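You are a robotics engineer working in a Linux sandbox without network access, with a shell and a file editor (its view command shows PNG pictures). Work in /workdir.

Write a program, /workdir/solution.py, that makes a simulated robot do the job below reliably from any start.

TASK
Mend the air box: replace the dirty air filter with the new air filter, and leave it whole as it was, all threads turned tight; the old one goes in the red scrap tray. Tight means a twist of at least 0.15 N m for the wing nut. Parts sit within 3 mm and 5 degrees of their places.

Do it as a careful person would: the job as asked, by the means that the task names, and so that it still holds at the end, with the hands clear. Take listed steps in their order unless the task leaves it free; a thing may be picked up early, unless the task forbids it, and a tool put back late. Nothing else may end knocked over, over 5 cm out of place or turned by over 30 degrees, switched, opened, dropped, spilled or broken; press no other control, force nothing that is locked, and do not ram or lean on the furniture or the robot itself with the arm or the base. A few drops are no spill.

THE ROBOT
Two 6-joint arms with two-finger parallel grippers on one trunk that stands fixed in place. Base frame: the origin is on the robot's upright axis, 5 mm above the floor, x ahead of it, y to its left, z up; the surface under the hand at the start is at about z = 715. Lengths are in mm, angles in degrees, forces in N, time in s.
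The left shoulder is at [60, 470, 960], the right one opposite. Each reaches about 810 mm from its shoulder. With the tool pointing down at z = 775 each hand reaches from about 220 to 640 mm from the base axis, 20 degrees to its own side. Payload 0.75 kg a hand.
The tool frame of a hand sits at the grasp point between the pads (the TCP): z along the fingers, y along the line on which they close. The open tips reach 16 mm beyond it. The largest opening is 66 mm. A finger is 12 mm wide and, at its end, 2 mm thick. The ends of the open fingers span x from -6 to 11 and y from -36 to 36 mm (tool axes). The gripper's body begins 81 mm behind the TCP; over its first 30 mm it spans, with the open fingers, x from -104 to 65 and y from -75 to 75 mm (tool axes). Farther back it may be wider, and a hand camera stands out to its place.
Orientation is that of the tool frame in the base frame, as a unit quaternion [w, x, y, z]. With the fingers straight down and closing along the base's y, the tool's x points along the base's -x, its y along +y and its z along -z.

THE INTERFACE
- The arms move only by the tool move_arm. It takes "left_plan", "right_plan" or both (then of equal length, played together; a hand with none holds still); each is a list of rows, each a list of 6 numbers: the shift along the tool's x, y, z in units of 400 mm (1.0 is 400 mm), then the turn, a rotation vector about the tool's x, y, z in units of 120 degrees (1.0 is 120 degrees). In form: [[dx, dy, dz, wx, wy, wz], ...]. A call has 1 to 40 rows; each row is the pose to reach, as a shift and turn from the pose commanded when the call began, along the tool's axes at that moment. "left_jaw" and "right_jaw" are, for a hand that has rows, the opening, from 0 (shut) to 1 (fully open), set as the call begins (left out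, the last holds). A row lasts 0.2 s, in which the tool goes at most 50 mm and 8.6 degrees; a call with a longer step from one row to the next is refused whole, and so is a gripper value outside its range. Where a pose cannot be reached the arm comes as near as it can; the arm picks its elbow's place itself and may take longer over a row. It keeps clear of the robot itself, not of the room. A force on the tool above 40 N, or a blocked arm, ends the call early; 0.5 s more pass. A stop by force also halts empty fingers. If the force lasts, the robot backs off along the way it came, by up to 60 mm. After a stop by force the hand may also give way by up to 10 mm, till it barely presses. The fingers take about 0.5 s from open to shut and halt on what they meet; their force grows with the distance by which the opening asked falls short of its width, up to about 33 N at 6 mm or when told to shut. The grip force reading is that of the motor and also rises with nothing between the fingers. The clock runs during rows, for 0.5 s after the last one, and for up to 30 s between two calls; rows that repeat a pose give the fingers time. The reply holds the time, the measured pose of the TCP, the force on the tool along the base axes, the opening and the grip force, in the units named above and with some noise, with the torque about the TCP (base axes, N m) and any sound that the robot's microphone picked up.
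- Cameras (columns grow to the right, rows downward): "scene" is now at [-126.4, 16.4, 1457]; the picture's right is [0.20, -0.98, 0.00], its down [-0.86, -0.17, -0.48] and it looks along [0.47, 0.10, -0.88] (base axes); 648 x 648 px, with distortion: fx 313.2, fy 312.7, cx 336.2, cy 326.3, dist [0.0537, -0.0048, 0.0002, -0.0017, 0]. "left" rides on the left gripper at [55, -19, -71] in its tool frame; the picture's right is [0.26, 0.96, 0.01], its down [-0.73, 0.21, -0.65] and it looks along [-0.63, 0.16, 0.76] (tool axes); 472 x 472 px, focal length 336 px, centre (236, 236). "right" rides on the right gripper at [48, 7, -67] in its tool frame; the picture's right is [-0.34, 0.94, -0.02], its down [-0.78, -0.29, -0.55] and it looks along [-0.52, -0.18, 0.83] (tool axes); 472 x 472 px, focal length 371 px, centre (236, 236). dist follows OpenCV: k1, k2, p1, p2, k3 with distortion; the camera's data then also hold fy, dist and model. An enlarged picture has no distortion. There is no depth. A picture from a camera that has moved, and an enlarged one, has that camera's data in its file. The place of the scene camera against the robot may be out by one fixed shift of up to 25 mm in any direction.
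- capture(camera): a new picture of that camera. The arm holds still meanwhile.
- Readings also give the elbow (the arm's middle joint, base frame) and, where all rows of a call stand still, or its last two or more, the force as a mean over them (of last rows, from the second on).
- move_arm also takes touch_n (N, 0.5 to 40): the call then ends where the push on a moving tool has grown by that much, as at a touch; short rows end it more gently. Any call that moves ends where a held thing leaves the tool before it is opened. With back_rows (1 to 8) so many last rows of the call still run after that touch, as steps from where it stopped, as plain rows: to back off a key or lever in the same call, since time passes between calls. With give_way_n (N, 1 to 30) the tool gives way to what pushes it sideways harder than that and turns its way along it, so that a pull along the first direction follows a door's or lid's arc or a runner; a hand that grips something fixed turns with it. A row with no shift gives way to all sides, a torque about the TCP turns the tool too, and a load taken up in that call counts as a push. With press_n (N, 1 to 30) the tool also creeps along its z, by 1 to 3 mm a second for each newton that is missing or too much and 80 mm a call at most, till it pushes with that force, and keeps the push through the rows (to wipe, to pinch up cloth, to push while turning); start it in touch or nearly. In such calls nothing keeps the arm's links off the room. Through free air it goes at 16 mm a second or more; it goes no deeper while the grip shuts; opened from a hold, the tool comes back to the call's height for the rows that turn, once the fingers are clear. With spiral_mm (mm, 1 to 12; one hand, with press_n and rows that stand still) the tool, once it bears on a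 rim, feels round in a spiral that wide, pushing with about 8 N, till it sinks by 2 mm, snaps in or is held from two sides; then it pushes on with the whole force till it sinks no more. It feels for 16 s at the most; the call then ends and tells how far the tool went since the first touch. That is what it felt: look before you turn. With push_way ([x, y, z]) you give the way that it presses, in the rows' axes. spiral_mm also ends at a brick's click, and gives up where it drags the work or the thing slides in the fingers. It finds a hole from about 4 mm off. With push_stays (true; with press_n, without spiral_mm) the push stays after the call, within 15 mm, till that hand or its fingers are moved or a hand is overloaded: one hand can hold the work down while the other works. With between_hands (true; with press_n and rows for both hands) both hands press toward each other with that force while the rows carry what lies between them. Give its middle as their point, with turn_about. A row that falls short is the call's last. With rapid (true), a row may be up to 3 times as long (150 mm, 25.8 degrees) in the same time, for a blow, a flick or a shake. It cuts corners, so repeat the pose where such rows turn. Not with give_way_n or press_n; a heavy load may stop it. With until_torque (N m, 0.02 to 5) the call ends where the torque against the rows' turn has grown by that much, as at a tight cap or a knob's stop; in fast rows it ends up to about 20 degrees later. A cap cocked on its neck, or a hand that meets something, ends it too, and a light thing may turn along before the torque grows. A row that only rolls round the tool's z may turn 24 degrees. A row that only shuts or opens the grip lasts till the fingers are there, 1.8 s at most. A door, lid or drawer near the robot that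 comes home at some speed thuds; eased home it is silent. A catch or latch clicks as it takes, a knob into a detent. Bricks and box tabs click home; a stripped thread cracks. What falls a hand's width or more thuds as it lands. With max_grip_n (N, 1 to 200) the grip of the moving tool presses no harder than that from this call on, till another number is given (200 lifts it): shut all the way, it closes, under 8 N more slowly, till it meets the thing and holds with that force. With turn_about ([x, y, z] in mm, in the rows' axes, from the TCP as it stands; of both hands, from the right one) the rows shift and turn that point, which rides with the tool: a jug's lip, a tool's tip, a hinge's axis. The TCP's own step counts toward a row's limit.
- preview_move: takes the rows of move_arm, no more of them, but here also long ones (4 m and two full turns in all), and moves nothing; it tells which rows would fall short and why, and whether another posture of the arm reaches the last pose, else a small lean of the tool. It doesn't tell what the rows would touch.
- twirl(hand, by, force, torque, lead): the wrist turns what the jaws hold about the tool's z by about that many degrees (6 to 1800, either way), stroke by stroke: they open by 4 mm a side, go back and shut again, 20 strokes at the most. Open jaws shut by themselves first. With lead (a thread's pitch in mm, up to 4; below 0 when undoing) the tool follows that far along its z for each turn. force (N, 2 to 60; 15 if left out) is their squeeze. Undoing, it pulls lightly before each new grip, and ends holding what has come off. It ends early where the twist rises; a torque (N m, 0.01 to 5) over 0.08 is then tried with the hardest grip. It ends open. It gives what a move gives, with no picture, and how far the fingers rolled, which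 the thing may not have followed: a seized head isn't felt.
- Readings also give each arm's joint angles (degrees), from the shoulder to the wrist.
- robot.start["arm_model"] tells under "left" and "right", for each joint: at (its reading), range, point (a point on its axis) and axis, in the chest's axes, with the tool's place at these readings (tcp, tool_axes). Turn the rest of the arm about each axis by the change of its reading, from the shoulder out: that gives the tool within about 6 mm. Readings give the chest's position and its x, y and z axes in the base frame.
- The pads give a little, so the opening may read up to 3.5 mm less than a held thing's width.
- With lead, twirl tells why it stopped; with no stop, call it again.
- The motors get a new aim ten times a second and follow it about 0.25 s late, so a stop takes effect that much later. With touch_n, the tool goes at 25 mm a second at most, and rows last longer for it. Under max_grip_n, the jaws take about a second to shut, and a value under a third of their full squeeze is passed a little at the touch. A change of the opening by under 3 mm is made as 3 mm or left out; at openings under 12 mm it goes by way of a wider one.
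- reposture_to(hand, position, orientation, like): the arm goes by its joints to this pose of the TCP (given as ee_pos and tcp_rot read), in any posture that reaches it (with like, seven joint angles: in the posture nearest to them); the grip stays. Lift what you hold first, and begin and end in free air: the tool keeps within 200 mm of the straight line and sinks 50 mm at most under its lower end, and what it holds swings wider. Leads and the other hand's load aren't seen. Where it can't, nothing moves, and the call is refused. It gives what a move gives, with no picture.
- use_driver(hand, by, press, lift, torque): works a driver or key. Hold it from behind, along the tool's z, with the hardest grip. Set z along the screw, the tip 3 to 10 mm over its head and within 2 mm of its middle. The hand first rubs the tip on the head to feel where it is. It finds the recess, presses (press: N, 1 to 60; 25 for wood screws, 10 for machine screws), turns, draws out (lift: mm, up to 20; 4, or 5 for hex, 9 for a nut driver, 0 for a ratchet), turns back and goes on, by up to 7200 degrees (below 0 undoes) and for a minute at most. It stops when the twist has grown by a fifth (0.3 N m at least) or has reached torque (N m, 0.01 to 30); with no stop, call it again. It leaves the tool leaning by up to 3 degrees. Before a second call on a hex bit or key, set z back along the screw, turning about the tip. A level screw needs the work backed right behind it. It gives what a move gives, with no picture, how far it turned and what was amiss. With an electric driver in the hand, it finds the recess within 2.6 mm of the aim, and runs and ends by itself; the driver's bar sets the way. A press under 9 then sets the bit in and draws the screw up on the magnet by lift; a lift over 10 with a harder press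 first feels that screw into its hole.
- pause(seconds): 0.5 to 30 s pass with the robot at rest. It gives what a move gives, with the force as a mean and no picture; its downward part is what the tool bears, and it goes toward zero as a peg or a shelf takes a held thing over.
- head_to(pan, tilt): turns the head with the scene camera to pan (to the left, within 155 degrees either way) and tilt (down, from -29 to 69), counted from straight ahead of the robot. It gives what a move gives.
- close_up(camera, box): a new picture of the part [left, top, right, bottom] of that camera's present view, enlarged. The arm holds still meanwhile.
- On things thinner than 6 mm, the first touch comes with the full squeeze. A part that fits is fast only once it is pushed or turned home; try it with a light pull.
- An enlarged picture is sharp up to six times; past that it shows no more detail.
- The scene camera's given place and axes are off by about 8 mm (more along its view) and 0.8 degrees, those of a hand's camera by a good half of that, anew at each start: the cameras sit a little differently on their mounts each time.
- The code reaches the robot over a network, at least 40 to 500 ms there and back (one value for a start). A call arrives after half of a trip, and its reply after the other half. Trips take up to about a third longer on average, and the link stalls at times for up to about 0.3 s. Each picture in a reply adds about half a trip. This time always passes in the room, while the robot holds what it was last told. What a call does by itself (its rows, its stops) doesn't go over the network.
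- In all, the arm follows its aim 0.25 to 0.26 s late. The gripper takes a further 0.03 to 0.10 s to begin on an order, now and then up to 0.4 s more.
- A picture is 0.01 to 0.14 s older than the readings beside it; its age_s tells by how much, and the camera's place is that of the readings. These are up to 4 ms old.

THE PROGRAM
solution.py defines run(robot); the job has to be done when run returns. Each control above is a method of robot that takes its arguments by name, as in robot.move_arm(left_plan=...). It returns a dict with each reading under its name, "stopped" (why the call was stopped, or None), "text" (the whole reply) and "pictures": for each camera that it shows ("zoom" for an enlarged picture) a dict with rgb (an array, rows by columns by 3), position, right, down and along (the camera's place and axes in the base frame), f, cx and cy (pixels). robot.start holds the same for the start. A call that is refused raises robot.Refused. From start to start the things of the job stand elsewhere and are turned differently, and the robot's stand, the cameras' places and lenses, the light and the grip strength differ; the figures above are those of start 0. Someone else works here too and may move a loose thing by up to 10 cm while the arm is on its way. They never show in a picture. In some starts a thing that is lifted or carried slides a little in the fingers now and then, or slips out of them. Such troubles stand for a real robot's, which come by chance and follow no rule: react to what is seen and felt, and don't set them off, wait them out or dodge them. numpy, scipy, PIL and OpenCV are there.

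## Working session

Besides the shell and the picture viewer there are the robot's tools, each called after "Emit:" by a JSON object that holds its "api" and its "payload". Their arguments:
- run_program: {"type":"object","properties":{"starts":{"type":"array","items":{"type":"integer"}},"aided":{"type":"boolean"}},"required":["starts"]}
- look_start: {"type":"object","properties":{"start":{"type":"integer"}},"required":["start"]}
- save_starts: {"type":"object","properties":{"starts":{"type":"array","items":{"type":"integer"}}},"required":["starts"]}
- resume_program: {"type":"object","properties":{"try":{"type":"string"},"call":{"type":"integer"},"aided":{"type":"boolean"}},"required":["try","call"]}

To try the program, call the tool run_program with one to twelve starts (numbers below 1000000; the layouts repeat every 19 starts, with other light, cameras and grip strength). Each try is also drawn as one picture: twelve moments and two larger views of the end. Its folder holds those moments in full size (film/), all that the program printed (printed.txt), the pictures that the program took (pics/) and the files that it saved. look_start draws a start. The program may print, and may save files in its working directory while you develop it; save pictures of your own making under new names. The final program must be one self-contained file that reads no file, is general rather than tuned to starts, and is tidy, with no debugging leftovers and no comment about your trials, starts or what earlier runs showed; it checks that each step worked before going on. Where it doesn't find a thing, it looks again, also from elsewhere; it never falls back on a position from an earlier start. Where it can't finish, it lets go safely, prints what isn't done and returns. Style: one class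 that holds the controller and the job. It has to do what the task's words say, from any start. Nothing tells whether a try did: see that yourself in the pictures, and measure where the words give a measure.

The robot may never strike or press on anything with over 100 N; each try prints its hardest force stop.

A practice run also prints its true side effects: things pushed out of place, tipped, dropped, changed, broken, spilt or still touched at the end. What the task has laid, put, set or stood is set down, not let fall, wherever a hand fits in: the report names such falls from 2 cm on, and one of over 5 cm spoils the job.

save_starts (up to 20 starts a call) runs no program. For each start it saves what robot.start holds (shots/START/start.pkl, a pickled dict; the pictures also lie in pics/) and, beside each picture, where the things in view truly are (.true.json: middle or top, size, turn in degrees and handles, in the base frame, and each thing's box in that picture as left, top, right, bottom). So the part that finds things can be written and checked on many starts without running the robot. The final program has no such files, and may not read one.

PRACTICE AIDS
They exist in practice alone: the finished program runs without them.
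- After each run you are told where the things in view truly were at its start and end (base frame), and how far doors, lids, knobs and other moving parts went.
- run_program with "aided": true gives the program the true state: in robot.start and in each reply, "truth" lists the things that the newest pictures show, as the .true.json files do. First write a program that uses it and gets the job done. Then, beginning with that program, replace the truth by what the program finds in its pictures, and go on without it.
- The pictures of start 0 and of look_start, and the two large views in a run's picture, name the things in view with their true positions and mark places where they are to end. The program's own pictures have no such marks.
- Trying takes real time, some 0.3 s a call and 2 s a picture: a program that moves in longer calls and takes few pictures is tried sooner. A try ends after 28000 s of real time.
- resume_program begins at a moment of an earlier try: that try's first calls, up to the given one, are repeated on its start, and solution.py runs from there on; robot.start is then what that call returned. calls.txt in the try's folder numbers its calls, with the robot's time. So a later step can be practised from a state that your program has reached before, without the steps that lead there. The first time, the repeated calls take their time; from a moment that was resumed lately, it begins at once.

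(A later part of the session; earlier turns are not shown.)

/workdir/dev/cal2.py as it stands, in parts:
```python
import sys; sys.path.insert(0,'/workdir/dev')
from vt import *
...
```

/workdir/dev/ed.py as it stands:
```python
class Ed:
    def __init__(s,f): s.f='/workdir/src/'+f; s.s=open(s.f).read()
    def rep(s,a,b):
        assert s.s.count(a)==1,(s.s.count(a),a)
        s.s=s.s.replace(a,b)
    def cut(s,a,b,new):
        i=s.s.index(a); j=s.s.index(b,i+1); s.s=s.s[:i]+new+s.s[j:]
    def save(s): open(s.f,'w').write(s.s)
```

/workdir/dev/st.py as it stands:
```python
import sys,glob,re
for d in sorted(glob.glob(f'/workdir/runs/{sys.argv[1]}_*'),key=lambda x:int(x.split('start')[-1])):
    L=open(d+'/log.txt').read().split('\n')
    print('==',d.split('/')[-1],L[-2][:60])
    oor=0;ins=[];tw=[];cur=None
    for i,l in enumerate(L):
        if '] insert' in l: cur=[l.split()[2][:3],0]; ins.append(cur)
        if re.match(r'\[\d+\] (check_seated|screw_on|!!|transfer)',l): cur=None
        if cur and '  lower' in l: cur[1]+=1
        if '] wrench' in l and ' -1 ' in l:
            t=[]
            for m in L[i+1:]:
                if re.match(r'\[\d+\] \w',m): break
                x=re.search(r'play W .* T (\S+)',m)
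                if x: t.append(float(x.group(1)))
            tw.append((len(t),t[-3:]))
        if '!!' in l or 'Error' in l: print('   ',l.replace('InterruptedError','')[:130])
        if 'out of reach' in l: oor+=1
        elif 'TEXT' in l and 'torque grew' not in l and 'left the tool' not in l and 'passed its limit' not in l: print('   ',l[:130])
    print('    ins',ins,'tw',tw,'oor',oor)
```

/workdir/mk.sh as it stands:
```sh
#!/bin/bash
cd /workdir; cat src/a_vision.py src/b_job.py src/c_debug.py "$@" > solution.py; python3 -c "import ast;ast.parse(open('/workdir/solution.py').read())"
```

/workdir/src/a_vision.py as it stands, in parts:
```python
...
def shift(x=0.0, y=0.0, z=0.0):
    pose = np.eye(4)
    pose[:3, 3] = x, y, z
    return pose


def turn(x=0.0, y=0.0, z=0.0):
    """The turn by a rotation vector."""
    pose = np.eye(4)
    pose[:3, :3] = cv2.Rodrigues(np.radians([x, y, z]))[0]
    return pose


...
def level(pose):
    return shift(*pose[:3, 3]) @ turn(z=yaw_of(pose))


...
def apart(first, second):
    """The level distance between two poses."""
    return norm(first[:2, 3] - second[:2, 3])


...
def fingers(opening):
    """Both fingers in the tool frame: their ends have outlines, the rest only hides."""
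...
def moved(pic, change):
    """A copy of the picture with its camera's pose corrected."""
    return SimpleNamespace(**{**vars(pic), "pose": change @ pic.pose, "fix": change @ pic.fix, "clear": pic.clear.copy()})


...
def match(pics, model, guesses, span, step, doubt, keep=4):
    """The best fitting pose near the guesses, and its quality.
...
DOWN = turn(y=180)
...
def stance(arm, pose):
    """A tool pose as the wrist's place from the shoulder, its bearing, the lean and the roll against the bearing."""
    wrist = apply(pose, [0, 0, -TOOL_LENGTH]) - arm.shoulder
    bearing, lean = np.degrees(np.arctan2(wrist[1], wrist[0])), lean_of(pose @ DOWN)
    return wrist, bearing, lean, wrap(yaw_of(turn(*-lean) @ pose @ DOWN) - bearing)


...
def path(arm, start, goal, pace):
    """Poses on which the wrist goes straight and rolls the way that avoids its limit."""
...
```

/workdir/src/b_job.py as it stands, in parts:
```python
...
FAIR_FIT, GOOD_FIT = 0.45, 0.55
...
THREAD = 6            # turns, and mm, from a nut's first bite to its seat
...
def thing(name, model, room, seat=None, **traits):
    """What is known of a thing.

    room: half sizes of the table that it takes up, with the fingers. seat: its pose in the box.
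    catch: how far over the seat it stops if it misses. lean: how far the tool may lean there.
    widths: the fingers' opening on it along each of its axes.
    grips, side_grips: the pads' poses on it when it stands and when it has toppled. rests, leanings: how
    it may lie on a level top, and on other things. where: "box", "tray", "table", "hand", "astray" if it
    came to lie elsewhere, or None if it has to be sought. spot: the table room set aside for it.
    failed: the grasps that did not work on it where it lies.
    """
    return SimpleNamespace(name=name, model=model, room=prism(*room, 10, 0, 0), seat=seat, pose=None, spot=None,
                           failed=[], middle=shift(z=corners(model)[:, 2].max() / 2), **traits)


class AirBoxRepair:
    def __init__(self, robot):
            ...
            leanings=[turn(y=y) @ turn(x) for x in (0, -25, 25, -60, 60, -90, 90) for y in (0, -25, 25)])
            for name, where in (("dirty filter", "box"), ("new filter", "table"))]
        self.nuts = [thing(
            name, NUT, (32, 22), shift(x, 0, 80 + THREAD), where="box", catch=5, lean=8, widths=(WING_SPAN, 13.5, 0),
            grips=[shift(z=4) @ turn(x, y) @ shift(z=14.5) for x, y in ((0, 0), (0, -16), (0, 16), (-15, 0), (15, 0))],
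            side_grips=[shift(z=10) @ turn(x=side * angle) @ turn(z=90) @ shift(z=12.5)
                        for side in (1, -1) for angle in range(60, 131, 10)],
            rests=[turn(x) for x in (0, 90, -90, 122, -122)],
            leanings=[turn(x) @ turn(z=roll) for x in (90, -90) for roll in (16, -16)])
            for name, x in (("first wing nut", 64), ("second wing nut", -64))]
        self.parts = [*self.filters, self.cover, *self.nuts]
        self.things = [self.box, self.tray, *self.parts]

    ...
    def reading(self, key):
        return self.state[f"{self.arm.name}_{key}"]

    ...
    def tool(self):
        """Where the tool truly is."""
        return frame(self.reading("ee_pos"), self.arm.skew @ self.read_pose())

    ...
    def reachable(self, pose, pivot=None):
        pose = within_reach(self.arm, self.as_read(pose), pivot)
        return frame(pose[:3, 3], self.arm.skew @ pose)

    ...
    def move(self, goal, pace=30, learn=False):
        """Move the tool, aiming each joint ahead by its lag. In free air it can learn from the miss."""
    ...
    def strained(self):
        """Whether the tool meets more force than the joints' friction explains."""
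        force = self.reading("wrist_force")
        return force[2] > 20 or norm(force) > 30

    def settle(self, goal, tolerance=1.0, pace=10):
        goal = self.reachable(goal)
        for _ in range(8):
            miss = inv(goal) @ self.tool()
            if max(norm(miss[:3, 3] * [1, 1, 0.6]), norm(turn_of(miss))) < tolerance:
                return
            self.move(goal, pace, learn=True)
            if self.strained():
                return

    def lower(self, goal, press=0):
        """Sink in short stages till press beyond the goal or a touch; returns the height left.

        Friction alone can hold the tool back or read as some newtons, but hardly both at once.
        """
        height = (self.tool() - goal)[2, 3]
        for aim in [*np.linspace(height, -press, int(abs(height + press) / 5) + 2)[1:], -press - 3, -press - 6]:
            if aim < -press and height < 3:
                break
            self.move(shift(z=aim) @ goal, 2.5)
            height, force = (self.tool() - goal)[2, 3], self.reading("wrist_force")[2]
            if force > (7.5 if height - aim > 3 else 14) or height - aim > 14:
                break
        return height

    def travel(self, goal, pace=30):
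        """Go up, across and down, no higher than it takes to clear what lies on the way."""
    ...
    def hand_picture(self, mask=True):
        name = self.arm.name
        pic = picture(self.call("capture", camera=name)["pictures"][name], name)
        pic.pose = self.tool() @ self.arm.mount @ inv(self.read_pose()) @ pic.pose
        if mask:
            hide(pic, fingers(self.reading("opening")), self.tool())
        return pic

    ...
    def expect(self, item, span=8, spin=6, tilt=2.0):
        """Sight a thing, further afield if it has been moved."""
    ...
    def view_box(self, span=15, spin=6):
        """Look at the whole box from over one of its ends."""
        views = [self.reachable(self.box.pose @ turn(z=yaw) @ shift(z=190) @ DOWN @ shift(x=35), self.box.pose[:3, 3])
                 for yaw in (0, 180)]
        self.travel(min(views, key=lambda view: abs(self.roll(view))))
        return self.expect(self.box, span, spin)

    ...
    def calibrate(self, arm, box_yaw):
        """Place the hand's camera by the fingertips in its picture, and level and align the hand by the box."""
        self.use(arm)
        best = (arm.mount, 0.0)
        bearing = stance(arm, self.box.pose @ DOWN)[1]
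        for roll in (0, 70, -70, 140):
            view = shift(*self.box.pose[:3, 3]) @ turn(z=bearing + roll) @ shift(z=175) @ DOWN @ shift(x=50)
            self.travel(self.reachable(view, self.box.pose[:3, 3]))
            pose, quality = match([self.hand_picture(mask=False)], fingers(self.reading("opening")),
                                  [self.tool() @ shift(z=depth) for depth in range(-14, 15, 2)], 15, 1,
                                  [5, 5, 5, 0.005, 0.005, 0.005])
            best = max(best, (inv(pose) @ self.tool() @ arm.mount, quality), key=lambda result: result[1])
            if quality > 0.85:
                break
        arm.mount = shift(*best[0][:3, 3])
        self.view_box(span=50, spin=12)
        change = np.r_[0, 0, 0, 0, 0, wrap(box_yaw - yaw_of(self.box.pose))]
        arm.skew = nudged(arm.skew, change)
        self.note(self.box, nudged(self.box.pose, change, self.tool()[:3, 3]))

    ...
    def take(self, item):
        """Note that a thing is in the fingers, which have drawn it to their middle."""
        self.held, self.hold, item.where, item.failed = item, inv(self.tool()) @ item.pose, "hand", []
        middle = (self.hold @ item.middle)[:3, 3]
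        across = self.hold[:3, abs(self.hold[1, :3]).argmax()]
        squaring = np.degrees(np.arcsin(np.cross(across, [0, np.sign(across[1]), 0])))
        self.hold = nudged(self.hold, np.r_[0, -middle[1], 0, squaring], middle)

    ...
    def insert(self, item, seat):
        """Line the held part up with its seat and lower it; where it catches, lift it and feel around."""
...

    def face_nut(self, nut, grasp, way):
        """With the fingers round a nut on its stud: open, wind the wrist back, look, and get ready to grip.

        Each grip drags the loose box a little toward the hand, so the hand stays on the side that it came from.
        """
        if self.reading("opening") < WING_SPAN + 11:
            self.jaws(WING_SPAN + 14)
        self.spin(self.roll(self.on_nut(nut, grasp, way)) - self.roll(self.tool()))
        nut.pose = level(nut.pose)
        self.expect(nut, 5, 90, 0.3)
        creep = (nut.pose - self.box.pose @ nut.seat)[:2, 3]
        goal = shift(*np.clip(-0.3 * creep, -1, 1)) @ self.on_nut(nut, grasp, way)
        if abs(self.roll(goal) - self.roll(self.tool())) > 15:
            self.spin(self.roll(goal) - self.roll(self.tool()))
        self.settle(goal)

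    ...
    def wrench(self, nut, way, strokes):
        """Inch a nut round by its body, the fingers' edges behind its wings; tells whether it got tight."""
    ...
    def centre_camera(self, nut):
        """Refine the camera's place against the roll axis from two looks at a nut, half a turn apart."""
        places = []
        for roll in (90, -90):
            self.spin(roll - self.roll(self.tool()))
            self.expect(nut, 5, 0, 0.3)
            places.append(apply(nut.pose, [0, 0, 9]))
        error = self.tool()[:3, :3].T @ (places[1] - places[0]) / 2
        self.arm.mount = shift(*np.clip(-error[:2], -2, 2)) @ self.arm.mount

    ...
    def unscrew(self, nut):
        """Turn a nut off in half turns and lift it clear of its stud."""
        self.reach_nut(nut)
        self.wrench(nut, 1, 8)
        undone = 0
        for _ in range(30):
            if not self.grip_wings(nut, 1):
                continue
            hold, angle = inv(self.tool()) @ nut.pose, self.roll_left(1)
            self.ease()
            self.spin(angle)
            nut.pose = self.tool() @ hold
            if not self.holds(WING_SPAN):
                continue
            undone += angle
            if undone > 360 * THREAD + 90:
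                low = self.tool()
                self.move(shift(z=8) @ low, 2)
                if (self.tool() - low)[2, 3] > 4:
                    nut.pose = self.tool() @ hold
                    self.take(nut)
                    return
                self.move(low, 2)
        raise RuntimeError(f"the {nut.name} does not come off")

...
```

View /workdir/pics/m.png

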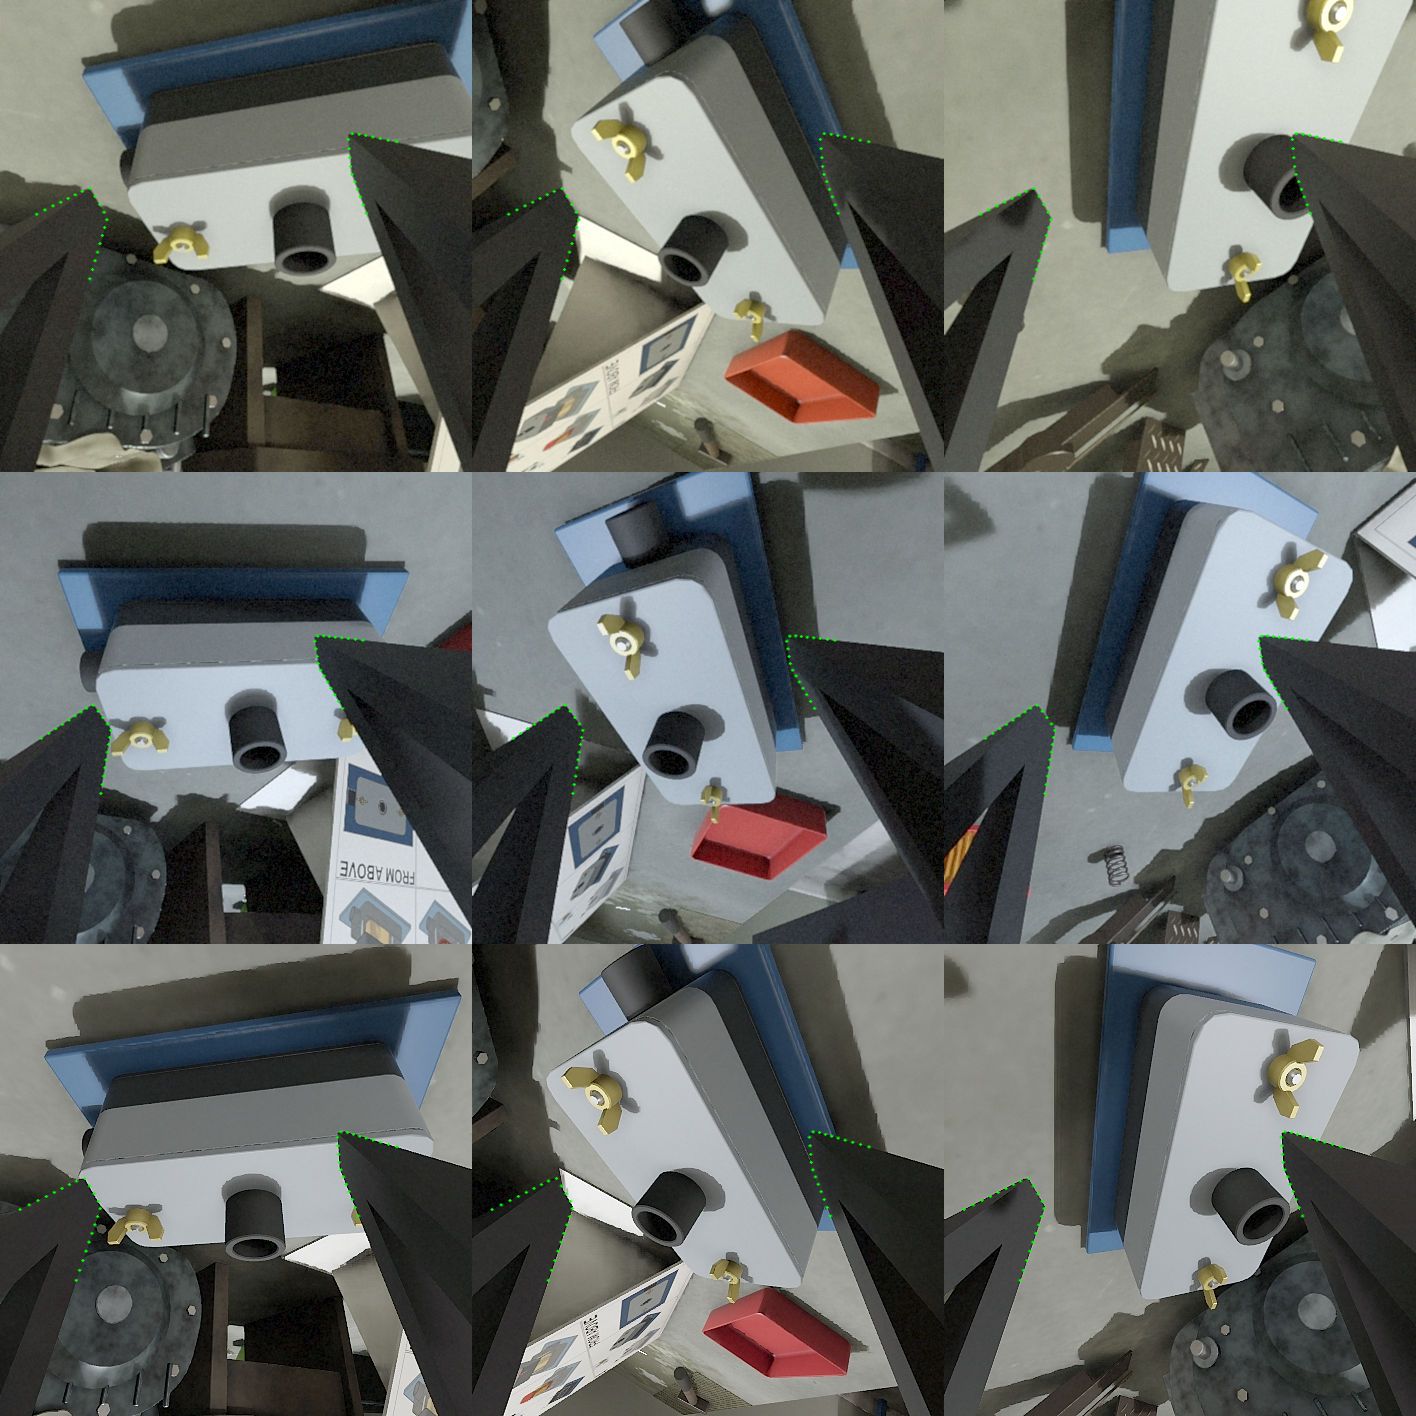

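```bash
cd /workdir && cat > /tmp/e.py <<'E'
import sys; sys.path.insert(0,'/workdir/dev')
from ed import Ed
e=Ed('b_job.py')
e.cut('''        best = (arm.mount, 0.0)
''','''        self.view_box(span=50, spin=12)''','''        bearing, pics = stance(arm, self.box.pose @ DOWN)[1], []
        for roll in (70, 0, -70):
            view = shift(*self.box.pose[:3, 3]) @ turn(z=bearing + roll) @ shift(z=175) @ DOWN @ shift(x=50)
            self.travel(self.reachable(view, self.box.pose[:3, 3]))
            pics.append(self.hand_picture(mask=False))
        expected = inv(pics[-1].pose) @ self.tool()
        seen, quality = match([moved(pic, inv(pic.pose)) for pic in pics], fingers(self.reading("opening")),
                              [shift(z=depth) @ expected for depth in range(-18, 19, 2)], 15, 1,
                              [5, 5, 5, 0.005, 0.005, 1.5], 8)
        if quality > FAIR_FIT:
            arm.mount = inv(seen) @ expected @ arm.mount
''')
e.rep("return force[2] > 20 or norm(force) > 30","return force[2] > 13 or norm(force) > 30")
e.rep('''    def settle(self, goal, tolerance=1.0, pace=10):
''','''    def settle(self, goal, tolerance=1.0, pace=10):
        """Correct the tool's pose till it is at the goal, or just clear of what it comes to bear on."""
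''')
e.rep('''            if self.strained():
                return
''','''            if self.strained():
                self.move(shift(z=max((self.tool() - goal)[2, 3], 0) + 1) @ goal, pace)
                return
''')
e.rep("if force > (7.5 if height - aim > 3 else 14) or height - aim > 14:","if force > np.interp(height - aim, (1, 3), (14, 7.5)) or height - aim > 14:")
e.rep('''    def face_nut(self, nut, grasp, way):
''','''    def sight_nut(self, nut, spin):
        """Look at a nut on its stud that should be between the open fingers."""
        nut.pose = level(nut.pose)
        self.expect(nut, 5, spin, 0.3)
        if apart(nut.pose, self.tool()) > 11:
            raise InterruptedError("the air box has moved")

    def face_nut(self, nut, grasp, way):
''')
e.rep('''        nut.pose = level(nut.pose)
        self.expect(nut, 5, 90, 0.3)
''','''        self.sight_nut(nut, 90)
''')
e.rep("            self.expect(nut, 5, 0, 0.3)\n","            self.sight_nut(nut, 0)\n")
e.rep('''        undone = 0
''','')
e.rep('''            undone += angle
            if undone > 360 * THREAD + 90:''','''            nut.undone += angle
            if nut.undone > 360 * THREAD + 90:''')
e.rep('''                    nut.pose = self.tool() @ hold
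                    self.take(nut)''','''                    nut.pose, nut.undone = self.tool() @ hold, 0
                    self.take(nut)''')
e.rep("for x in (90, -90) for roll in (16, -16)])","for x in (90, -90) for roll in (16, -16)], undone=0)")
e.rep('''        self.wrench(nut, 1, 8)
''','''        if not nut.undone:
            self.wrench(nut, 1, 8)
''')
e.rep("failed: the grasps that did not work on it where it lies.","failed: the grasps that did not work on it where it lies. undone: how far a nut has been unscrewed.")
e.save()
E
python3 /tmp/e.py && ./mk.sh
```

```text
(no output)
```

Emit:
{"api": "run_program", "payload": {"starts": [30,49,50,51,53,55,57,58,59,60,61,63], "aided": true}}

```text
start 30: the program ran to its end; ended at 1432 s after 1001 calls; force stops 0; side effects: none; picture: runs/033_start30/film.png
truly, at the start (base frame, mm): black air box middle [432.0, -178.0, 762.0], turned -102.0 degrees; new air filter middle [372.0, -407.0, 745.0], turned 97.0 degrees; grey air box cover middle [432.0, -178.0, 790.0], turned -102.0 degrees; wing nut middle [445.0, -116.0, 805.0], turned -102.0 degrees; wing nut middle [418.0, -241.0, 805.0], turned -102.0 degrees; scrap top [442.0, 89.0, 721.0], turned -100.0 degrees; red scrap tray middle [442.0, 89.0, 734.0], turned -100.0 degrees; air box leaflet middle [661.0, 209.0, 850.0], turned -100.0 degrees; valve spring middle [541.0, -393.0, 736.0], turned -151.0 degrees
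truly, at the end (base frame, mm): black air box middle [426.0, -180.0, 762.0], turned -101.0 degrees; new air filter middle [427.0, -179.0, 759.0], turned 79.0 degrees; grey air box cover middle [425.0, -180.0, 790.0], turned -101.0 degrees; wing nut middle [439.0, -117.0, 805.0], turned -173.0 degrees; wing nut middle [413.0, -243.0, 805.0], turned 173.0 degrees; dirty air filter middle [442.0, 86.0, 749.0], turned -101.0 degrees; scrap top [442.0, 89.0, 721.0], turned -100.0 degrees; valve spring middle [541.0, -393.0, 736.0], turned -151.0 degrees; yellow cloth middle [259.0, -678.0, 734.0], its own corners [[211.0, -609.0, 718.0], [235.0, -704.0, 718.0], [336.0, -772.0, 718.0], [374.0, -666.0, 726.0]], 24% lying open

start 49: the program ran to its end; ended at 1440 s after 1043 calls; force stops 0; side effects: none; picture: runs/033_start49/film.png
truly, at the start (base frame, mm): black air box middle [431.0, -178.0, 766.0], turned -102.0 degrees; new air filter middle [372.0, -407.0, 749.0], turned 97.0 degrees; grey air box cover middle [431.0, -178.0, 794.0], turned -102.0 degrees; wing nut middle [445.0, -116.0, 809.0], turned -102.0 degrees; wing nut middle [418.0, -241.0, 809.0], turned -102.0 degrees; scrap top [442.0, 89.0, 725.0], turned -100.0 degrees; red scrap tray middle [442.0, 89.0, 738.0], turned -100.0 degrees; valve spring middle [541.0, -394.0, 740.0], turned -151.0 degrees; small rag middle [760.0, -328.0, 898.0], its own corners [[705.0, -288.0, 891.0], [714.0, -365.0, 878.0], [815.0, -367.0, 910.0], [809.0, -286.0, 902.0]], 79% lying open
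truly, at the end (base frame, mm): black air box middle [427.0, -179.0, 766.0], turned -101.0 degrees; new air filter middle [426.0, -179.0, 763.0], turned 79.0 degrees; grey air box cover middle [426.0, -179.0, 794.0], turned -101.0 degrees; wing nut middle [439.0, -117.0, 809.0], turned 102.0 degrees; wing nut middle [414.0, -242.0, 809.0], turned -9.0 degrees; dirty air filter middle [442.0, 88.0, 753.0], turned -101.0 degrees; scrap top [442.0, 89.0, 725.0], turned -100.0 degrees; valve spring middle [541.0, -394.0, 740.0], turned -151.0 degrees; yellow cloth middle [258.0, -678.0, 738.0], its own corners [[211.0, -609.0, 722.0], [235.0, -704.0, 722.0], [336.0, -772.0, 722.0], [373.0, -666.0, 730.0]], 24% lying open

start 50: the program ran to its end; ended at 1685 s after 1203 calls; force stops 0; side effects: none; picture: runs/033_start50/film.png
truly, at the start (base frame, mm): black air box middle [472.0, -32.0, 764.0], turned -36.0 degrees; new air filter middle [598.0, -306.0, 747.0], turned -180.0 degrees; grey air box cover middle [472.0, -32.0, 792.0], turned -36.0 degrees; wing nut middle [420.0, 5.0, 807.0], turned -36.0 degrees; wing nut middle [524.0, -70.0, 807.0], turned -36.0 degrees; scrap top [364.0, 243.0, 723.0], turned -66.0 degrees; red scrap tray middle [364.0, 243.0, 736.0], turned -66.0 degrees; valve spring middle [684.0, -133.0, 738.0], turned -37.0 degrees; air box leaflet middle [590.0, 386.0, 852.0], turned -82.0 degrees
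truly, at the end (base frame, mm): black air box middle [463.0, -26.0, 764.0], turned -38.0 degrees; new air filter middle [463.0, -26.0, 761.0], turned 141.0 degrees; grey air box cover middle [463.0, -26.0, 792.0], turned -38.0 degrees; wing nut middle [412.0, 13.0, 807.0], turned -171.0 degrees; wing nut middle [513.0, -65.0, 807.0], turned 8.0 degrees; dirty air filter middle [365.0, 243.0, 751.0], turned -67.0 degrees; scrap top [364.0, 243.0, 723.0], turned -66.0 degrees; red scrap tray middle [364.0, 243.0, 736.0], turned -66.0 degrees; air box leaflet middle [590.0, 386.0, 852.0], turned -82.0 degrees; yellow cloth middle [437.0, -574.0, 736.0], its own corners [[373.0, -519.0, 719.0], [421.0, -605.0, 719.0], [536.0, -645.0, 719.0], [545.0, -532.0, 728.0]], 24% lying open

start 51: the program ran to its end; ended at 1658 s after 1177 calls; force stops 1, the hardest at 40 N; side effects: none; picture: runs/033_start51/film.png
truly, at the start (base frame, mm): black air box middle [454.0, 52.0, 760.0], turned -42.0 degrees; new air filter middle [595.0, -163.0, 743.0], turned 98.0 degrees; grey air box cover middle [454.0, 52.0, 788.0], turned -42.0 degrees; wing nut middle [406.0, 95.0, 803.0], turned -42.0 degrees; wing nut middle [501.0, 9.0, 803.0], turned -42.0 degrees; scrap top [332.0, 340.0, 719.0], turned -73.0 degrees; red scrap tray middle [332.0, 340.0, 732.0], turned -73.0 degrees; air box leaflet middle [537.0, 494.0, 847.0], turned -76.0 degrees
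truly, at the end (base frame, mm): black air box middle [453.0, 55.0, 760.0], turned -40.0 degrees; grey air box cover middle [453.0, 55.0, 788.0], turned -41.0 degrees; wing nut middle [404.0, 96.0, 803.0], turned 128.0 degrees; wing nut middle [502.0, 13.0, 803.0], turned -48.0 degrees; dirty air filter middle [336.0, 349.0, 747.0], turned -70.0 degrees; scrap top [332.0, 340.0, 719.0], turned -73.0 degrees; red scrap tray middle [332.0, 340.0, 732.0], turned -73.0 degrees; air box leaflet middle [537.0, 494.0, 847.0], turned -76.0 degrees; yellow cloth middle [493.0, -465.0, 732.0], its own corners [[424.0, -418.0, 716.0], [481.0, -498.0, 716.0], [600.0, -524.0, 716.0], [596.0, -411.0, 725.0]], 24% lying open
truly, parts that move: scooter wheel turns from 0 (shut) to 360 (open) degrees: 0 at the start, 0 to 0 on the way, 0 at the end

start 53: the program ran to its end; ended at 1487 s after 982 calls; force stops 0; side effects: none; picture: runs/033_start53/film.png
truly, at the start (base frame, mm): black air box middle [461.0, -17.0, 768.0], turned -118.0 degrees; new air filter middle [487.0, -219.0, 751.0], turned 39.0 degrees; grey air box cover middle [461.0, -17.0, 796.0], turned -118.0 degrees; wing nut middle [491.0, 39.0, 811.0], turned -118.0 degrees; wing nut middle [431.0, -74.0, 811.0], turned -118.0 degrees; scrap top [332.0, 237.0, 727.0], turned -126.0 degrees; red scrap tray middle [332.0, 237.0, 740.0], turned -126.0 degrees; valve spring middle [676.0, -139.0, 742.0], turned -119.0 degrees; small rag middle [794.0, -78.0, 900.0], its own corners [[728.0, -58.0, 893.0], [762.0, -127.0, 879.0], [858.0, -98.0, 912.0], [827.0, -23.0, 904.0]], 79% lying open; T-handle scraper middle [778.0, 244.0, 917.0], turned 174.0 degrees; air box leaflet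 middle [533.0, 416.0, 856.0], turned -81.0 degrees; yellow cloth middle [429.0, -570.0, 740.0], its own corners [[362.0, -519.0, 723.0], [415.0, -601.0, 723.0], [532.0, -634.0, 723.0], [534.0, -521.0, 732.0]], 24% lying open; narrow oily rag middle [796.0, 24.0, 904.0], its own corners [[723.0, 0.0, 890.0], [804.0, -53.0, 898.0], [864.0, 42.0, 924.0], [780.0, 95.0, 918.0]], 76% lying open; cream-handled pick middle [779.0, 217.0, 916.0], turned -9.0 degrees
truly, at the end (base frame, mm): black air box middle [457.0, -17.0, 768.0], turned -115.0 degrees; grey air box cover middle [457.0, -16.0, 796.0], turned -115.0 degrees; wing nut middle [485.0, 41.0, 811.0], turned 115.0 degrees; wing nut middle [430.0, -74.0, 811.0], turned 7.0 degrees; dirty air filter middle [328.0, 232.0, 755.0], turned -126.0 degrees; air box leaflet middle [533.0, 416.0, 856.0], turned -81.0 degrees; red scrap tray middle [332.0, 237.0, 740.0], turned -126.0 degrees; yellow cloth middle [429.0, -570.0, 740.0], its own corners [[362.0, -519.0, 723.0], [415.0, -601.0, 723.0], [532.0, -634.0, 723.0], [534.0, -521.0, 732.0]], 24% lying open

start 55: the program ran to its end; ended at 1766 s after 971 calls; force stops 0; side effects: none; picture: runs/033_start55/film.png
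truly, at the start (base frame, mm): black air box middle [415.0, 191.0, 770.0], turned -93.0 degrees; new air filter middle [462.0, -64.0, 752.0], turned -128.0 degrees; grey air box cover middle [415.0, 191.0, 797.0], turned -93.0 degrees; wing nut middle [419.0, 255.0, 813.0], turned -93.0 degrees; wing nut middle [412.0, 127.0, 813.0], turned -93.0 degrees; scrap top [316.0, 448.0, 728.0], turned -77.0 degrees; red scrap tray middle [316.0, 448.0, 742.0], turned -77.0 degrees; air box leaflet middle [530.0, 609.0, 857.0], turned -78.0 degrees; T-handle scraper middle [770.0, 467.0, 918.0], turned -179.0 degrees; valve spring middle [583.0, 30.0, 743.0], turned -32.0 degrees; cream-handled pick middle [775.0, 441.0, 917.0], turned -2.0 degrees; cylinder head middle [779.0, 602.0, 964.0], turned -86.0 degrees; yellow cloth middle [465.0, -365.0, 741.0], its own corners [[396.0, -318.0, 725.0], [453.0, -398.0, 725.0], [572.0, -425.0, 725.0], [568.0, -312.0, 734.0]], 24% lying open
truly, at the end (base frame, mm): black air box middle [410.0, 194.0, 770.0], turned -93.0 degrees; grey air box cover middle [409.0, 194.0, 797.0], turned -93.0 degrees; wing nut middle [414.0, 258.0, 813.0], turned -58.0 degrees; wing nut middle [406.0, 130.0, 813.0], turned 121.0 degrees; dirty air filter middle [315.0, 443.0, 756.0], turned -78.0 degrees; scrap top [316.0, 448.0, 728.0], turned -77.0 degrees; red scrap tray middle [316.0, 448.0, 742.0], turned -77.0 degrees; air box leaflet middle [530.0, 609.0, 857.0], turned -78.0 degrees; yellow cloth middle [465.0, -365.0, 741.0], its own corners [[396.0, -318.0, 725.0], [453.0, -398.0, 725.0], [572.0, -425.0, 725.0], [568.0, -312.0, 734.0]], 24% lying open; T-handle scraper middle [770.0, 467.0, 918.0], turned -179.0 degrees

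start 57: the program ran to its end; ended at 1705 s after 1093 calls; force stops 0; side effects: none; picture: runs/033_start57/film.png
truly, at the start (base frame, mm): black air box middle [345.0, -10.0, 764.0], turned -141.0 degrees; new air filter middle [418.0, -227.0, 746.0], turned -90.0 degrees; grey air box cover middle [345.0, -10.0, 791.0], turned -141.0 degrees; wing nut middle [395.0, 31.0, 807.0], turned -141.0 degrees; wing nut middle [295.0, -50.0, 807.0], turned -141.0 degrees; scrap top [348.0, 317.0, 722.0], turned -90.0 degrees; valve spring middle [544.0, -195.0, 737.0], turned -125.0 degrees; red scrap tray middle [348.0, 317.0, 736.0], turned -90.0 degrees; small rag middle [750.0, -111.0, 896.0], its own corners [[689.0, -80.0, 889.0], [710.0, -154.0, 875.0], [810.0, -141.0, 908.0], [792.0, -62.0, 899.0]], 79% lying open; T-handle scraper middle [823.0, 211.0, 912.0], turned -171.0 degrees; air box leaflet middle [562.0, 450.0, 851.0], turned -88.0 degrees; narrow oily rag middle [769.0, -11.0, 899.0], its own corners [[693.0, -22.0, 885.0], [764.0, -88.0, 894.0], [839.0, -4.0, 919.0], [766.0, 62.0, 914.0]], 76% lying open; cream-handled pick middle [831.0, 186.0, 911.0], turned 6.0 degrees; yellow cloth middle [309.0, -535.0, 735.0], its own corners [[251.0, -475.0, 719.0], [290.0, -565.0, 719.0], [400.0, -616.0, 719.0], [420.0, -505.0, 728.0]], 24% lying open
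truly, at the end (base frame, mm): black air box middle [344.0, -10.0, 764.0], turned -139.0 degrees; grey air box cover middle [343.0, -9.0, 791.0], turned -139.0 degrees; wing nut middle [392.0, 32.0, 807.0], turned 12.0 degrees; wing nut middle [296.0, -52.0, 807.0], turned 17.0 degrees; dirty air filter middle [353.0, 319.0, 750.0], turned -90.0 degrees; scrap top [348.0, 317.0, 722.0], turned -90.0 degrees; yellow cloth middle [309.0, -535.0, 735.0], its own corners [[251.0, -475.0, 719.0], [290.0, -565.0, 719.0], [400.0, -616.0, 719.0], [420.0, -505.0, 728.0]], 24% lying open; red scrap tray middle [348.0, 317.0, 736.0], turned -90.0 degrees; air box leaflet middle [562.0, 450.0, 851.0], turned -88.0 degrees

start 58: the program ran to its end; ended at 1832 s after 1139 calls; force stops 0; side effects: none; picture: runs/033_start58/film.png
truly, at the start (base frame, mm): black air box middle [361.0, 21.0, 762.0], turned -152.0 degrees; new air filter middle [344.0, -201.0, 745.0], turned 112.0 degrees; grey air box cover middle [361.0, 21.0, 790.0], turned -152.0 degrees; wing nut middle [417.0, 51.0, 805.0], turned -152.0 degrees; wing nut middle [305.0, -10.0, 805.0], turned -152.0 degrees; scrap top [340.0, 258.0, 721.0], turned -91.0 degrees; red scrap tray middle [340.0, 258.0, 734.0], turned -91.0 degrees; air box leaflet middle [574.0, 433.0, 849.0], turned -92.0 degrees; narrow oily rag middle [745.0, 11.0, 898.0], its own corners [[668.0, 3.0, 884.0], [736.0, -66.0, 892.0], [815.0, 15.0, 918.0], [744.0, 84.0, 912.0]], 76% lying open; cylinder head middle [820.0, 320.0, 956.0], turned -42.0 degrees; valve spring middle [579.0, -82.0, 736.0], turned -36.0 degrees
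truly, at the end (base frame, mm): black air box middle [361.0, 23.0, 762.0], turned -150.0 degrees; grey air box cover middle [361.0, 22.0, 790.0], turned -149.0 degrees; wing nut middle [416.0, 55.0, 805.0], turned 120.0 degrees; wing nut middle [306.0, -10.0, 805.0], turned 108.0 degrees; dirty air filter middle [342.0, 256.0, 749.0], turned -91.0 degrees; scrap top [340.0, 258.0, 721.0], turned -91.0 degrees; yellow cloth middle [264.0, -494.0, 734.0], its own corners [[208.0, -431.0, 718.0], [243.0, -522.0, 718.0], [352.0, -579.0, 718.0], [376.0, -468.0, 726.0]], 24% lying open; red scrap tray middle [340.0, 258.0, 734.0], turned -91.0 degrees; air box leaflet middle [574.0, 433.0, 849.0], turned -92.0 degrees; blue tray middle [488.0, -540.0, 731.0], turned -92.0 degrees

start 59: the program ran to its end; ended at 1430 s after 922 calls; force stops 0; side effects: none; picture: runs/033_start59/film.png
truly, at the start (base frame, mm): black air box middle [277.0, -25.0, 765.0], turned -94.0 degrees; new air filter middle [411.0, -217.0, 747.0], turned 124.0 degrees; grey air box cover middle [277.0, -25.0, 792.0], turned -94.0 degrees; wing nut middle [282.0, 38.0, 807.0], turned -94.0 degrees; wing nut middle [272.0, -89.0, 807.0], turned -94.0 degrees; scrap top [306.0, 224.0, 723.0], turned -91.0 degrees; red scrap tray middle [306.0, 224.0, 736.0], turned -91.0 degrees; valve spring middle [526.0, -80.0, 738.0], turned -87.0 degrees
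truly, at the end (base frame, mm): black air box middle [273.0, -25.0, 765.0], turned -95.0 degrees; grey air box cover middle [273.0, -25.0, 792.0], turned -95.0 degrees; wing nut middle [279.0, 39.0, 807.0], turned -63.0 degrees; wing nut middle [268.0, -89.0, 807.0], turned 1.0 degrees; dirty air filter middle [309.0, 227.0, 751.0], turned -91.0 degrees; scrap top [306.0, 224.0, 723.0], turned -91.0 degrees; yellow cloth middle [262.0, -513.0, 736.0], its own corners [[204.0, -453.0, 720.0], [243.0, -543.0, 720.0], [354.0, -594.0, 720.0], [374.0, -483.0, 729.0]], 24% lying open; air box leaflet middle [520.0, 443.0, 852.0], turned -88.0 degrees; red scrap tray middle [306.0, 224.0, 736.0], turned -91.0 degrees; blue tray middle [488.0, -549.0, 733.0], turned -90.0 degrees

start 60: the program ran to its end; ended at 1463 s after 1010 calls; force stops 0; side effects: none; picture: runs/033_start60/film.png
truly, at the start (base frame, mm): black air box middle [385.0, 147.0, 758.0], turned -157.0 degrees; new air filter middle [422.0, -179.0, 741.0], turned -84.0 degrees; grey air box cover middle [385.0, 147.0, 786.0], turned -157.0 degrees; wing nut middle [326.0, 123.0, 801.0], turned -157.0 degrees; scrap top [309.0, 381.0, 717.0], turned -64.0 degrees; air box leaflet middle [506.0, 527.0, 846.0], turned -86.0 degrees; T-handle scraper middle [738.0, 370.0, 907.0], turned 167.0 degrees; valve spring middle [499.0, -22.0, 732.0], turned -113.0 degrees; red scrap tray middle [309.0, 381.0, 730.0], turned -64.0 degrees; cream-handled pick middle [736.0, 343.0, 906.0], turned -15.0 degrees; cylinder head middle [778.0, 499.0, 952.0], turned -100.0 degrees
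truly, at the end (base frame, mm): black air box middle [384.0, 152.0, 758.0], turned -157.0 degrees; grey air box cover middle [384.0, 152.0, 786.0], turned -157.0 degrees; wing nut middle [443.0, 177.0, 801.0], turned 132.0 degrees; wing nut middle [325.0, 127.0, 801.0], turned -58.0 degrees; dirty air filter middle [313.0, 388.0, 745.0], turned -94.0 degrees; scrap top [309.0, 381.0, 717.0], turned -64.0 degrees; red scrap tray middle [309.0, 381.0, 730.0], turned -64.0 degrees; air box leaflet middle [506.0, 527.0, 846.0], turned -86.0 degrees; yellow cloth middle [315.0, -414.0, 730.0], its own corners [[253.0, -357.0, 714.0], [298.0, -444.0, 714.0], [411.0, -488.0, 714.0], [424.0, -376.0, 722.0]], 24% lying open; T-handle scraper middle [738.0, 370.0, 907.0], turned 167.0 degrees

start 61: the program ran to its end; ended at 2127 s after 1253 calls; force stops 0; side effects: none; picture: runs/033_start61/film.png
truly, at the start (base frame, mm): black air box middle [404.0, 36.0, 771.0], turned -160.0 degrees; new air filter middle [416.0, -225.0, 753.0], turned 11.0 degrees; grey air box cover middle [404.0, 36.0, 798.0], turned -160.0 degrees; wing nut middle [464.0, 57.0, 814.0], turned -160.0 degrees; wing nut middle [344.0, 14.0, 814.0], turned -160.0 degrees; scrap top [347.0, 324.0, 729.0], turned -66.0 degrees; red scrap tray middle [347.0, 324.0, 743.0], turned -66.0 degrees; T-handle scraper middle [794.0, 259.0, 920.0], turned 178.0 degrees; air box leaflet middle [572.0, 497.0, 859.0], turned -87.0 degrees; cream-handled pick middle [798.0, 232.0, 919.0], turned -4.0 degrees; valve spring middle [589.0, -47.0, 744.0], turned -94.0 degrees
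truly, at the end (base frame, mm): black air box middle [402.0, 42.0, 771.0], turned -163.0 degrees; grey air box cover middle [402.0, 42.0, 798.0], turned -162.0 degrees; wing nut middle [463.0, 60.0, 814.0], turned 96.0 degrees; wing nut middle [341.0, 23.0, 814.0], turned -174.0 degrees; dirty air filter middle [352.0, 319.0, 757.0], turned 115.0 degrees; scrap top [347.0, 323.0, 729.0], turned -66.0 degrees; yellow cloth middle [338.0, -481.0, 743.0], its own corners [[279.0, -421.0, 726.0], [320.0, -510.0, 726.0], [431.0, -559.0, 726.0], [449.0, -448.0, 735.0]], 24% lying open; red scrap tray middle [347.0, 323.0, 743.0], turned -66.0 degrees; air box leaflet middle [572.0, 497.0, 859.0], turned -87.0 degrees

start 63: the program ran to its end; ended at 1368 s after 1003 calls; force stops 0; side effects: none; picture: runs/033_start63/film.png
truly, at the start (base frame, mm): black air box middle [286.0, -2.0, 759.0], turned -97.0 degrees; new air filter middle [489.0, -265.0, 742.0], turned -78.0 degrees; grey air box cover middle [286.0, -2.0, 787.0], turned -97.0 degrees; wing nut middle [294.0, 61.0, 802.0], turned -97.0 degrees; wing nut middle [278.0, -66.0, 802.0], turned -97.0 degrees; scrap top [307.0, 310.0, 718.0], turned -92.0 degrees; red scrap tray middle [307.0, 310.0, 731.0], turned -92.0 degrees; valve spring middle [580.0, -85.0, 733.0], turned -47.0 degrees; small rag middle [719.0, -71.0, 892.0], its own corners [[658.0, -40.0, 884.0], [679.0, -114.0, 871.0], [779.0, -102.0, 903.0], [761.0, -22.0, 895.0]], 79% lying open; T-handle scraper middle [767.0, 265.0, 908.0], turned 178.0 degrees; air box leaflet middle [544.0, 434.0, 847.0], turned -90.0 degrees
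truly, at the end (base frame, mm): black air box middle [285.0, -1.0, 759.0], turned -96.0 degrees; grey air box cover middle [286.0, -1.0, 787.0], turned -96.0 degrees; wing nut middle [292.0, 63.0, 802.0], turned 97.0 degrees; wing nut middle [278.0, -64.0, 802.0], turned 106.0 degrees; dirty air filter middle [309.0, 300.0, 746.0], turned -92.0 degrees; scrap top [307.0, 310.0, 718.0], turned -92.0 degrees; yellow cloth middle [274.0, -491.0, 731.0], its own corners [[216.0, -430.0, 715.0], [254.0, -520.0, 715.0], [364.0, -573.0, 715.0], [386.0, -462.0, 724.0]], 24% lying open; red scrap tray middle [307.0, 310.0, 731.0], turned -92.0 degrees; air box leaflet middle [544.0, 434.0, 847.0], turned -90.0 degrees; blue tray middle [499.0, -530.0, 728.0], turned -91.0 degrees
```

```bash
cd /workdir; python3 dev/st.py 033; grep -h PRINT runs/033_*/log.txt | cut -c1-150 | grep -v "The new filter is in"; for d in runs/033_*; do echo -n "${d##*start}: "; grep -h "calibrate_" $d/log.txt | awk '{printf "%s ",$6}'; grep -h "  find " $d/log.txt | sed 's/.*find \([a-z]*\).*true/\1/' | tr '\n' ' '; echo; done
```

```text
== 033_start30 [1001] END real 1657 cpu 102
    ins [['new', 1], ['cov', 1], ['fir', 1], ['sec', 1]] tw [(12, [0.47, 0.48, 0.51]), (8, [0.44, 0.45, 0.52])] oor 0
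== 033_start49 [1043] END real 1693 cpu 114
    [622] !! transfer ('the first wing nut is not where it was') 
    ins [['new', 1], ['cov', 1], ['fir', 1], ['sec', 1]] tw [(26, [0.05, 0.04, 0.04]), (13, [0.5, 0.53, 0.45]), (9, [0.51, 0.5, 0.58])] oor 0
== 033_start50 [1203] END real 1890 cpu 120
    [206] !! transfer ('the air box has moved') 
    ins [['new', 1], ['cov', 1], ['fir', 3], ['sec', 1]] tw [(13, [0.48, 0.46, 0.49]), (11, [0.47, 0.46, 0.52])] oor 0
== 033_start51 [1177] END real 1967 cpu 157
    [382] !! transfer ('the cover slipped out of the fingers') 
    ins [['new', 1], ['cov', 2], ['fir', 2], ['sec', 1]] tw [(9, [0.47, 0.4, 0.53]), (12, [0.47, 0.49, 0.5])] oor 0
== 033_start53 [982] END real 1726 cpu 101
    ins [['new', 1], ['cov', 1], ['fir', 1], ['sec', 1]] tw [(9, [0.46, 0.5, 0.45]), (13, [0.42, 0.48, 0.5])] oor 0
== 033_start55 [971] END real 1885 cpu 102
    ins [['new', 1], ['cov', 1], ['fir', 1], ['sec', 1]] tw [(10, [0.43, 0.48, 0.49]), (10, [0.52, 0.46, 0.5])] oor 0
== 033_start57 [1093] END real 1944 cpu 113
    ins [['new', 3], ['cov', 1], ['fir', 1], ['sec', 9]] tw [(10, [0.41, 0.51, 0.49]), (9, [0.39, 0.5, 0.52])] oor 0
== 033_start58 [1139] END real 1982 cpu 112
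    ins [['new', 4], ['cov', 2], ['fir', 3], ['sec', 1]] tw [(9, [0.44, 0.49, 0.52]), (13, [0.41, 0.49, 0.56])] oor 0
== 033_start59 [922] END real 1638 cpu 96
    ins [['new', 1], ['cov', 1], ['fir', 1], ['sec', 1]] tw [(13, [0.45, 0.46, 0.55]), (13, [0.52, 0.46, 0.45])] oor 0
== 033_start60 [1010] END real 1653 cpu 96
    ins [['new', 2], ['cov', 1], ['fir', 1], ['sec', 1]] tw [(9, [0.42, 0.48, 0.53]), (12, [0.42, 0.54, 0.56])] oor 0
== 033_start61 [1253] END real 2202 cpu 126
    [1011] !! transfer ('the second wing nut sits askew in the fingers') 
    ins [['new', 2], ['cov', 1], ['fir', 1], ['sec', 5], ['sec', 1]] tw [(14, [0.45, 0.49, 0.49]), (11, [0.42, 0.49, 0.51])] oor 0
== 033_start63 [1003] END real 1640 cpu 107
    ins [['new', 1], ['cov', 1], ['fir', 4], ['sec', 2]] tw [(18, [0.49, 0.5, 0.45]), (8, [0.47, 0.43, 0.49])] oor 0
[622] PRINT Starting over, as the first wing nut is not where it was.
[206] PRINT Starting over, as the air box has moved.
[382] PRINT Starting over, as the cover slipped out of the fingers.
[1011] PRINT Starting over, as the second wing nut sits askew in the fingers.
30: 0.76 0.97 tray [262.6 37.8 -9 0 0] box [1.2 -0.8 1 0 0] box [-0.2 1 0.6 0 0] box [0.1 0.2 -5.9 -71 0] box [-0.3 0.7 -5.9 -86 0] 
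49: 0.85 0.95 tray [263.9 42.8 -9 1 0] box [0.2 -1 1 0 0] box [-0.8 -1.2 0.6 0 0] astray [30.4 123.3 -85.8 77 0] box [0.1 -0.9 -5.9 23 0] box [-0.3 0.7 -5.9 -88 0] 
50: 0.96 0.96 tray [210.5 -210.3 -9 -34 0] box [0 0 1 -1 0] box [0.5 -0.8 0.6 0 0] box [-0.5 -0.5 -5.9 47 0] box [0.5 0.5 -5.9 45 0] 
51: 0.94 0.98 astray [3.5 -1 15.6 -1 0] tray [208.8 -144.6 -9 -30 0] box [-0.1 -1.4 1 -1 0] box [-0.8 -0.6 0.6 0 0] box [0.5 0.4 -5.9 -12 0] box [0.9 -0.5 -5.9 -8 0] 
53: 0.97 0.98 tray [202.2 167.8 -9 -12 0] box [-0.8 1.8 1 -1 0] box [0.5 1.3 0.6 0 0] box [0.1 0 -5.9 50 0] box [-0.9 -0.5 -5.9 -58 0] 
55: 0.91 0.98 tray [245.5 111 -10 15 0] box [0.1 -1 0 1 0] box [0 0 -0.4 0 0] box [0.1 -0.8 -5.9 36 0] box [-0.1 0.6 -5.9 34 0] 
57: 0.92 0.97 tray [218.4 246.2 -10 50 0] box [0 0 0 1 0] box [0.6 0.8 -0.4 0 0] box [-0.2 0.2 -5.9 -29 0] box [0.2 -0.2 -5.9 -24 0] 
58: 0.98 0.94 tray [101.9 212.5 -9 59 0] box [1.4 0.4 1 1 0] box [0.4 -1.4 0.6 0 0] box [-0.4 0.2 -5.9 -90 0] box [-0.1 -1.1 -5.9 78 0] 
59: 0.87 0.87 tray [254.7 -15.3 -10 3 0] box [1.1 -0.9 0 0 0] box [1 0.1 -0.4 0 0] box [0.1 0.5 -6.9 32 0] box [-0.2 -0.6 -6.9 -84 0] 
60: 0.89 0.95 tray  box [0.9 -0.4 1 0 0] box [0 0 0.6 0 0] box [0.5 -0.2 -5.9 -71 0] box [-0.1 0 -5.9 -81 0] 
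61: 0.98 0.99 tray [67 262.7 -10 -88 0] box [-1.8 0.8 0 2 0] box [-0.4 -0.9 -0.4 0 0] box [0.9 0.7 -5.9 79 0] box [0.8 -0.4 -5.9 -10 0] 
63: 0.97 0.91 tray [301.7 12.9 -9 5 0] box [1.1 -0.9 1 0 0] box [0.1 -1 0.6 0 0] box [-0.6 -0.4 -5.9 13 0] box [0.6 0.4 -5.9 22 0] 
```

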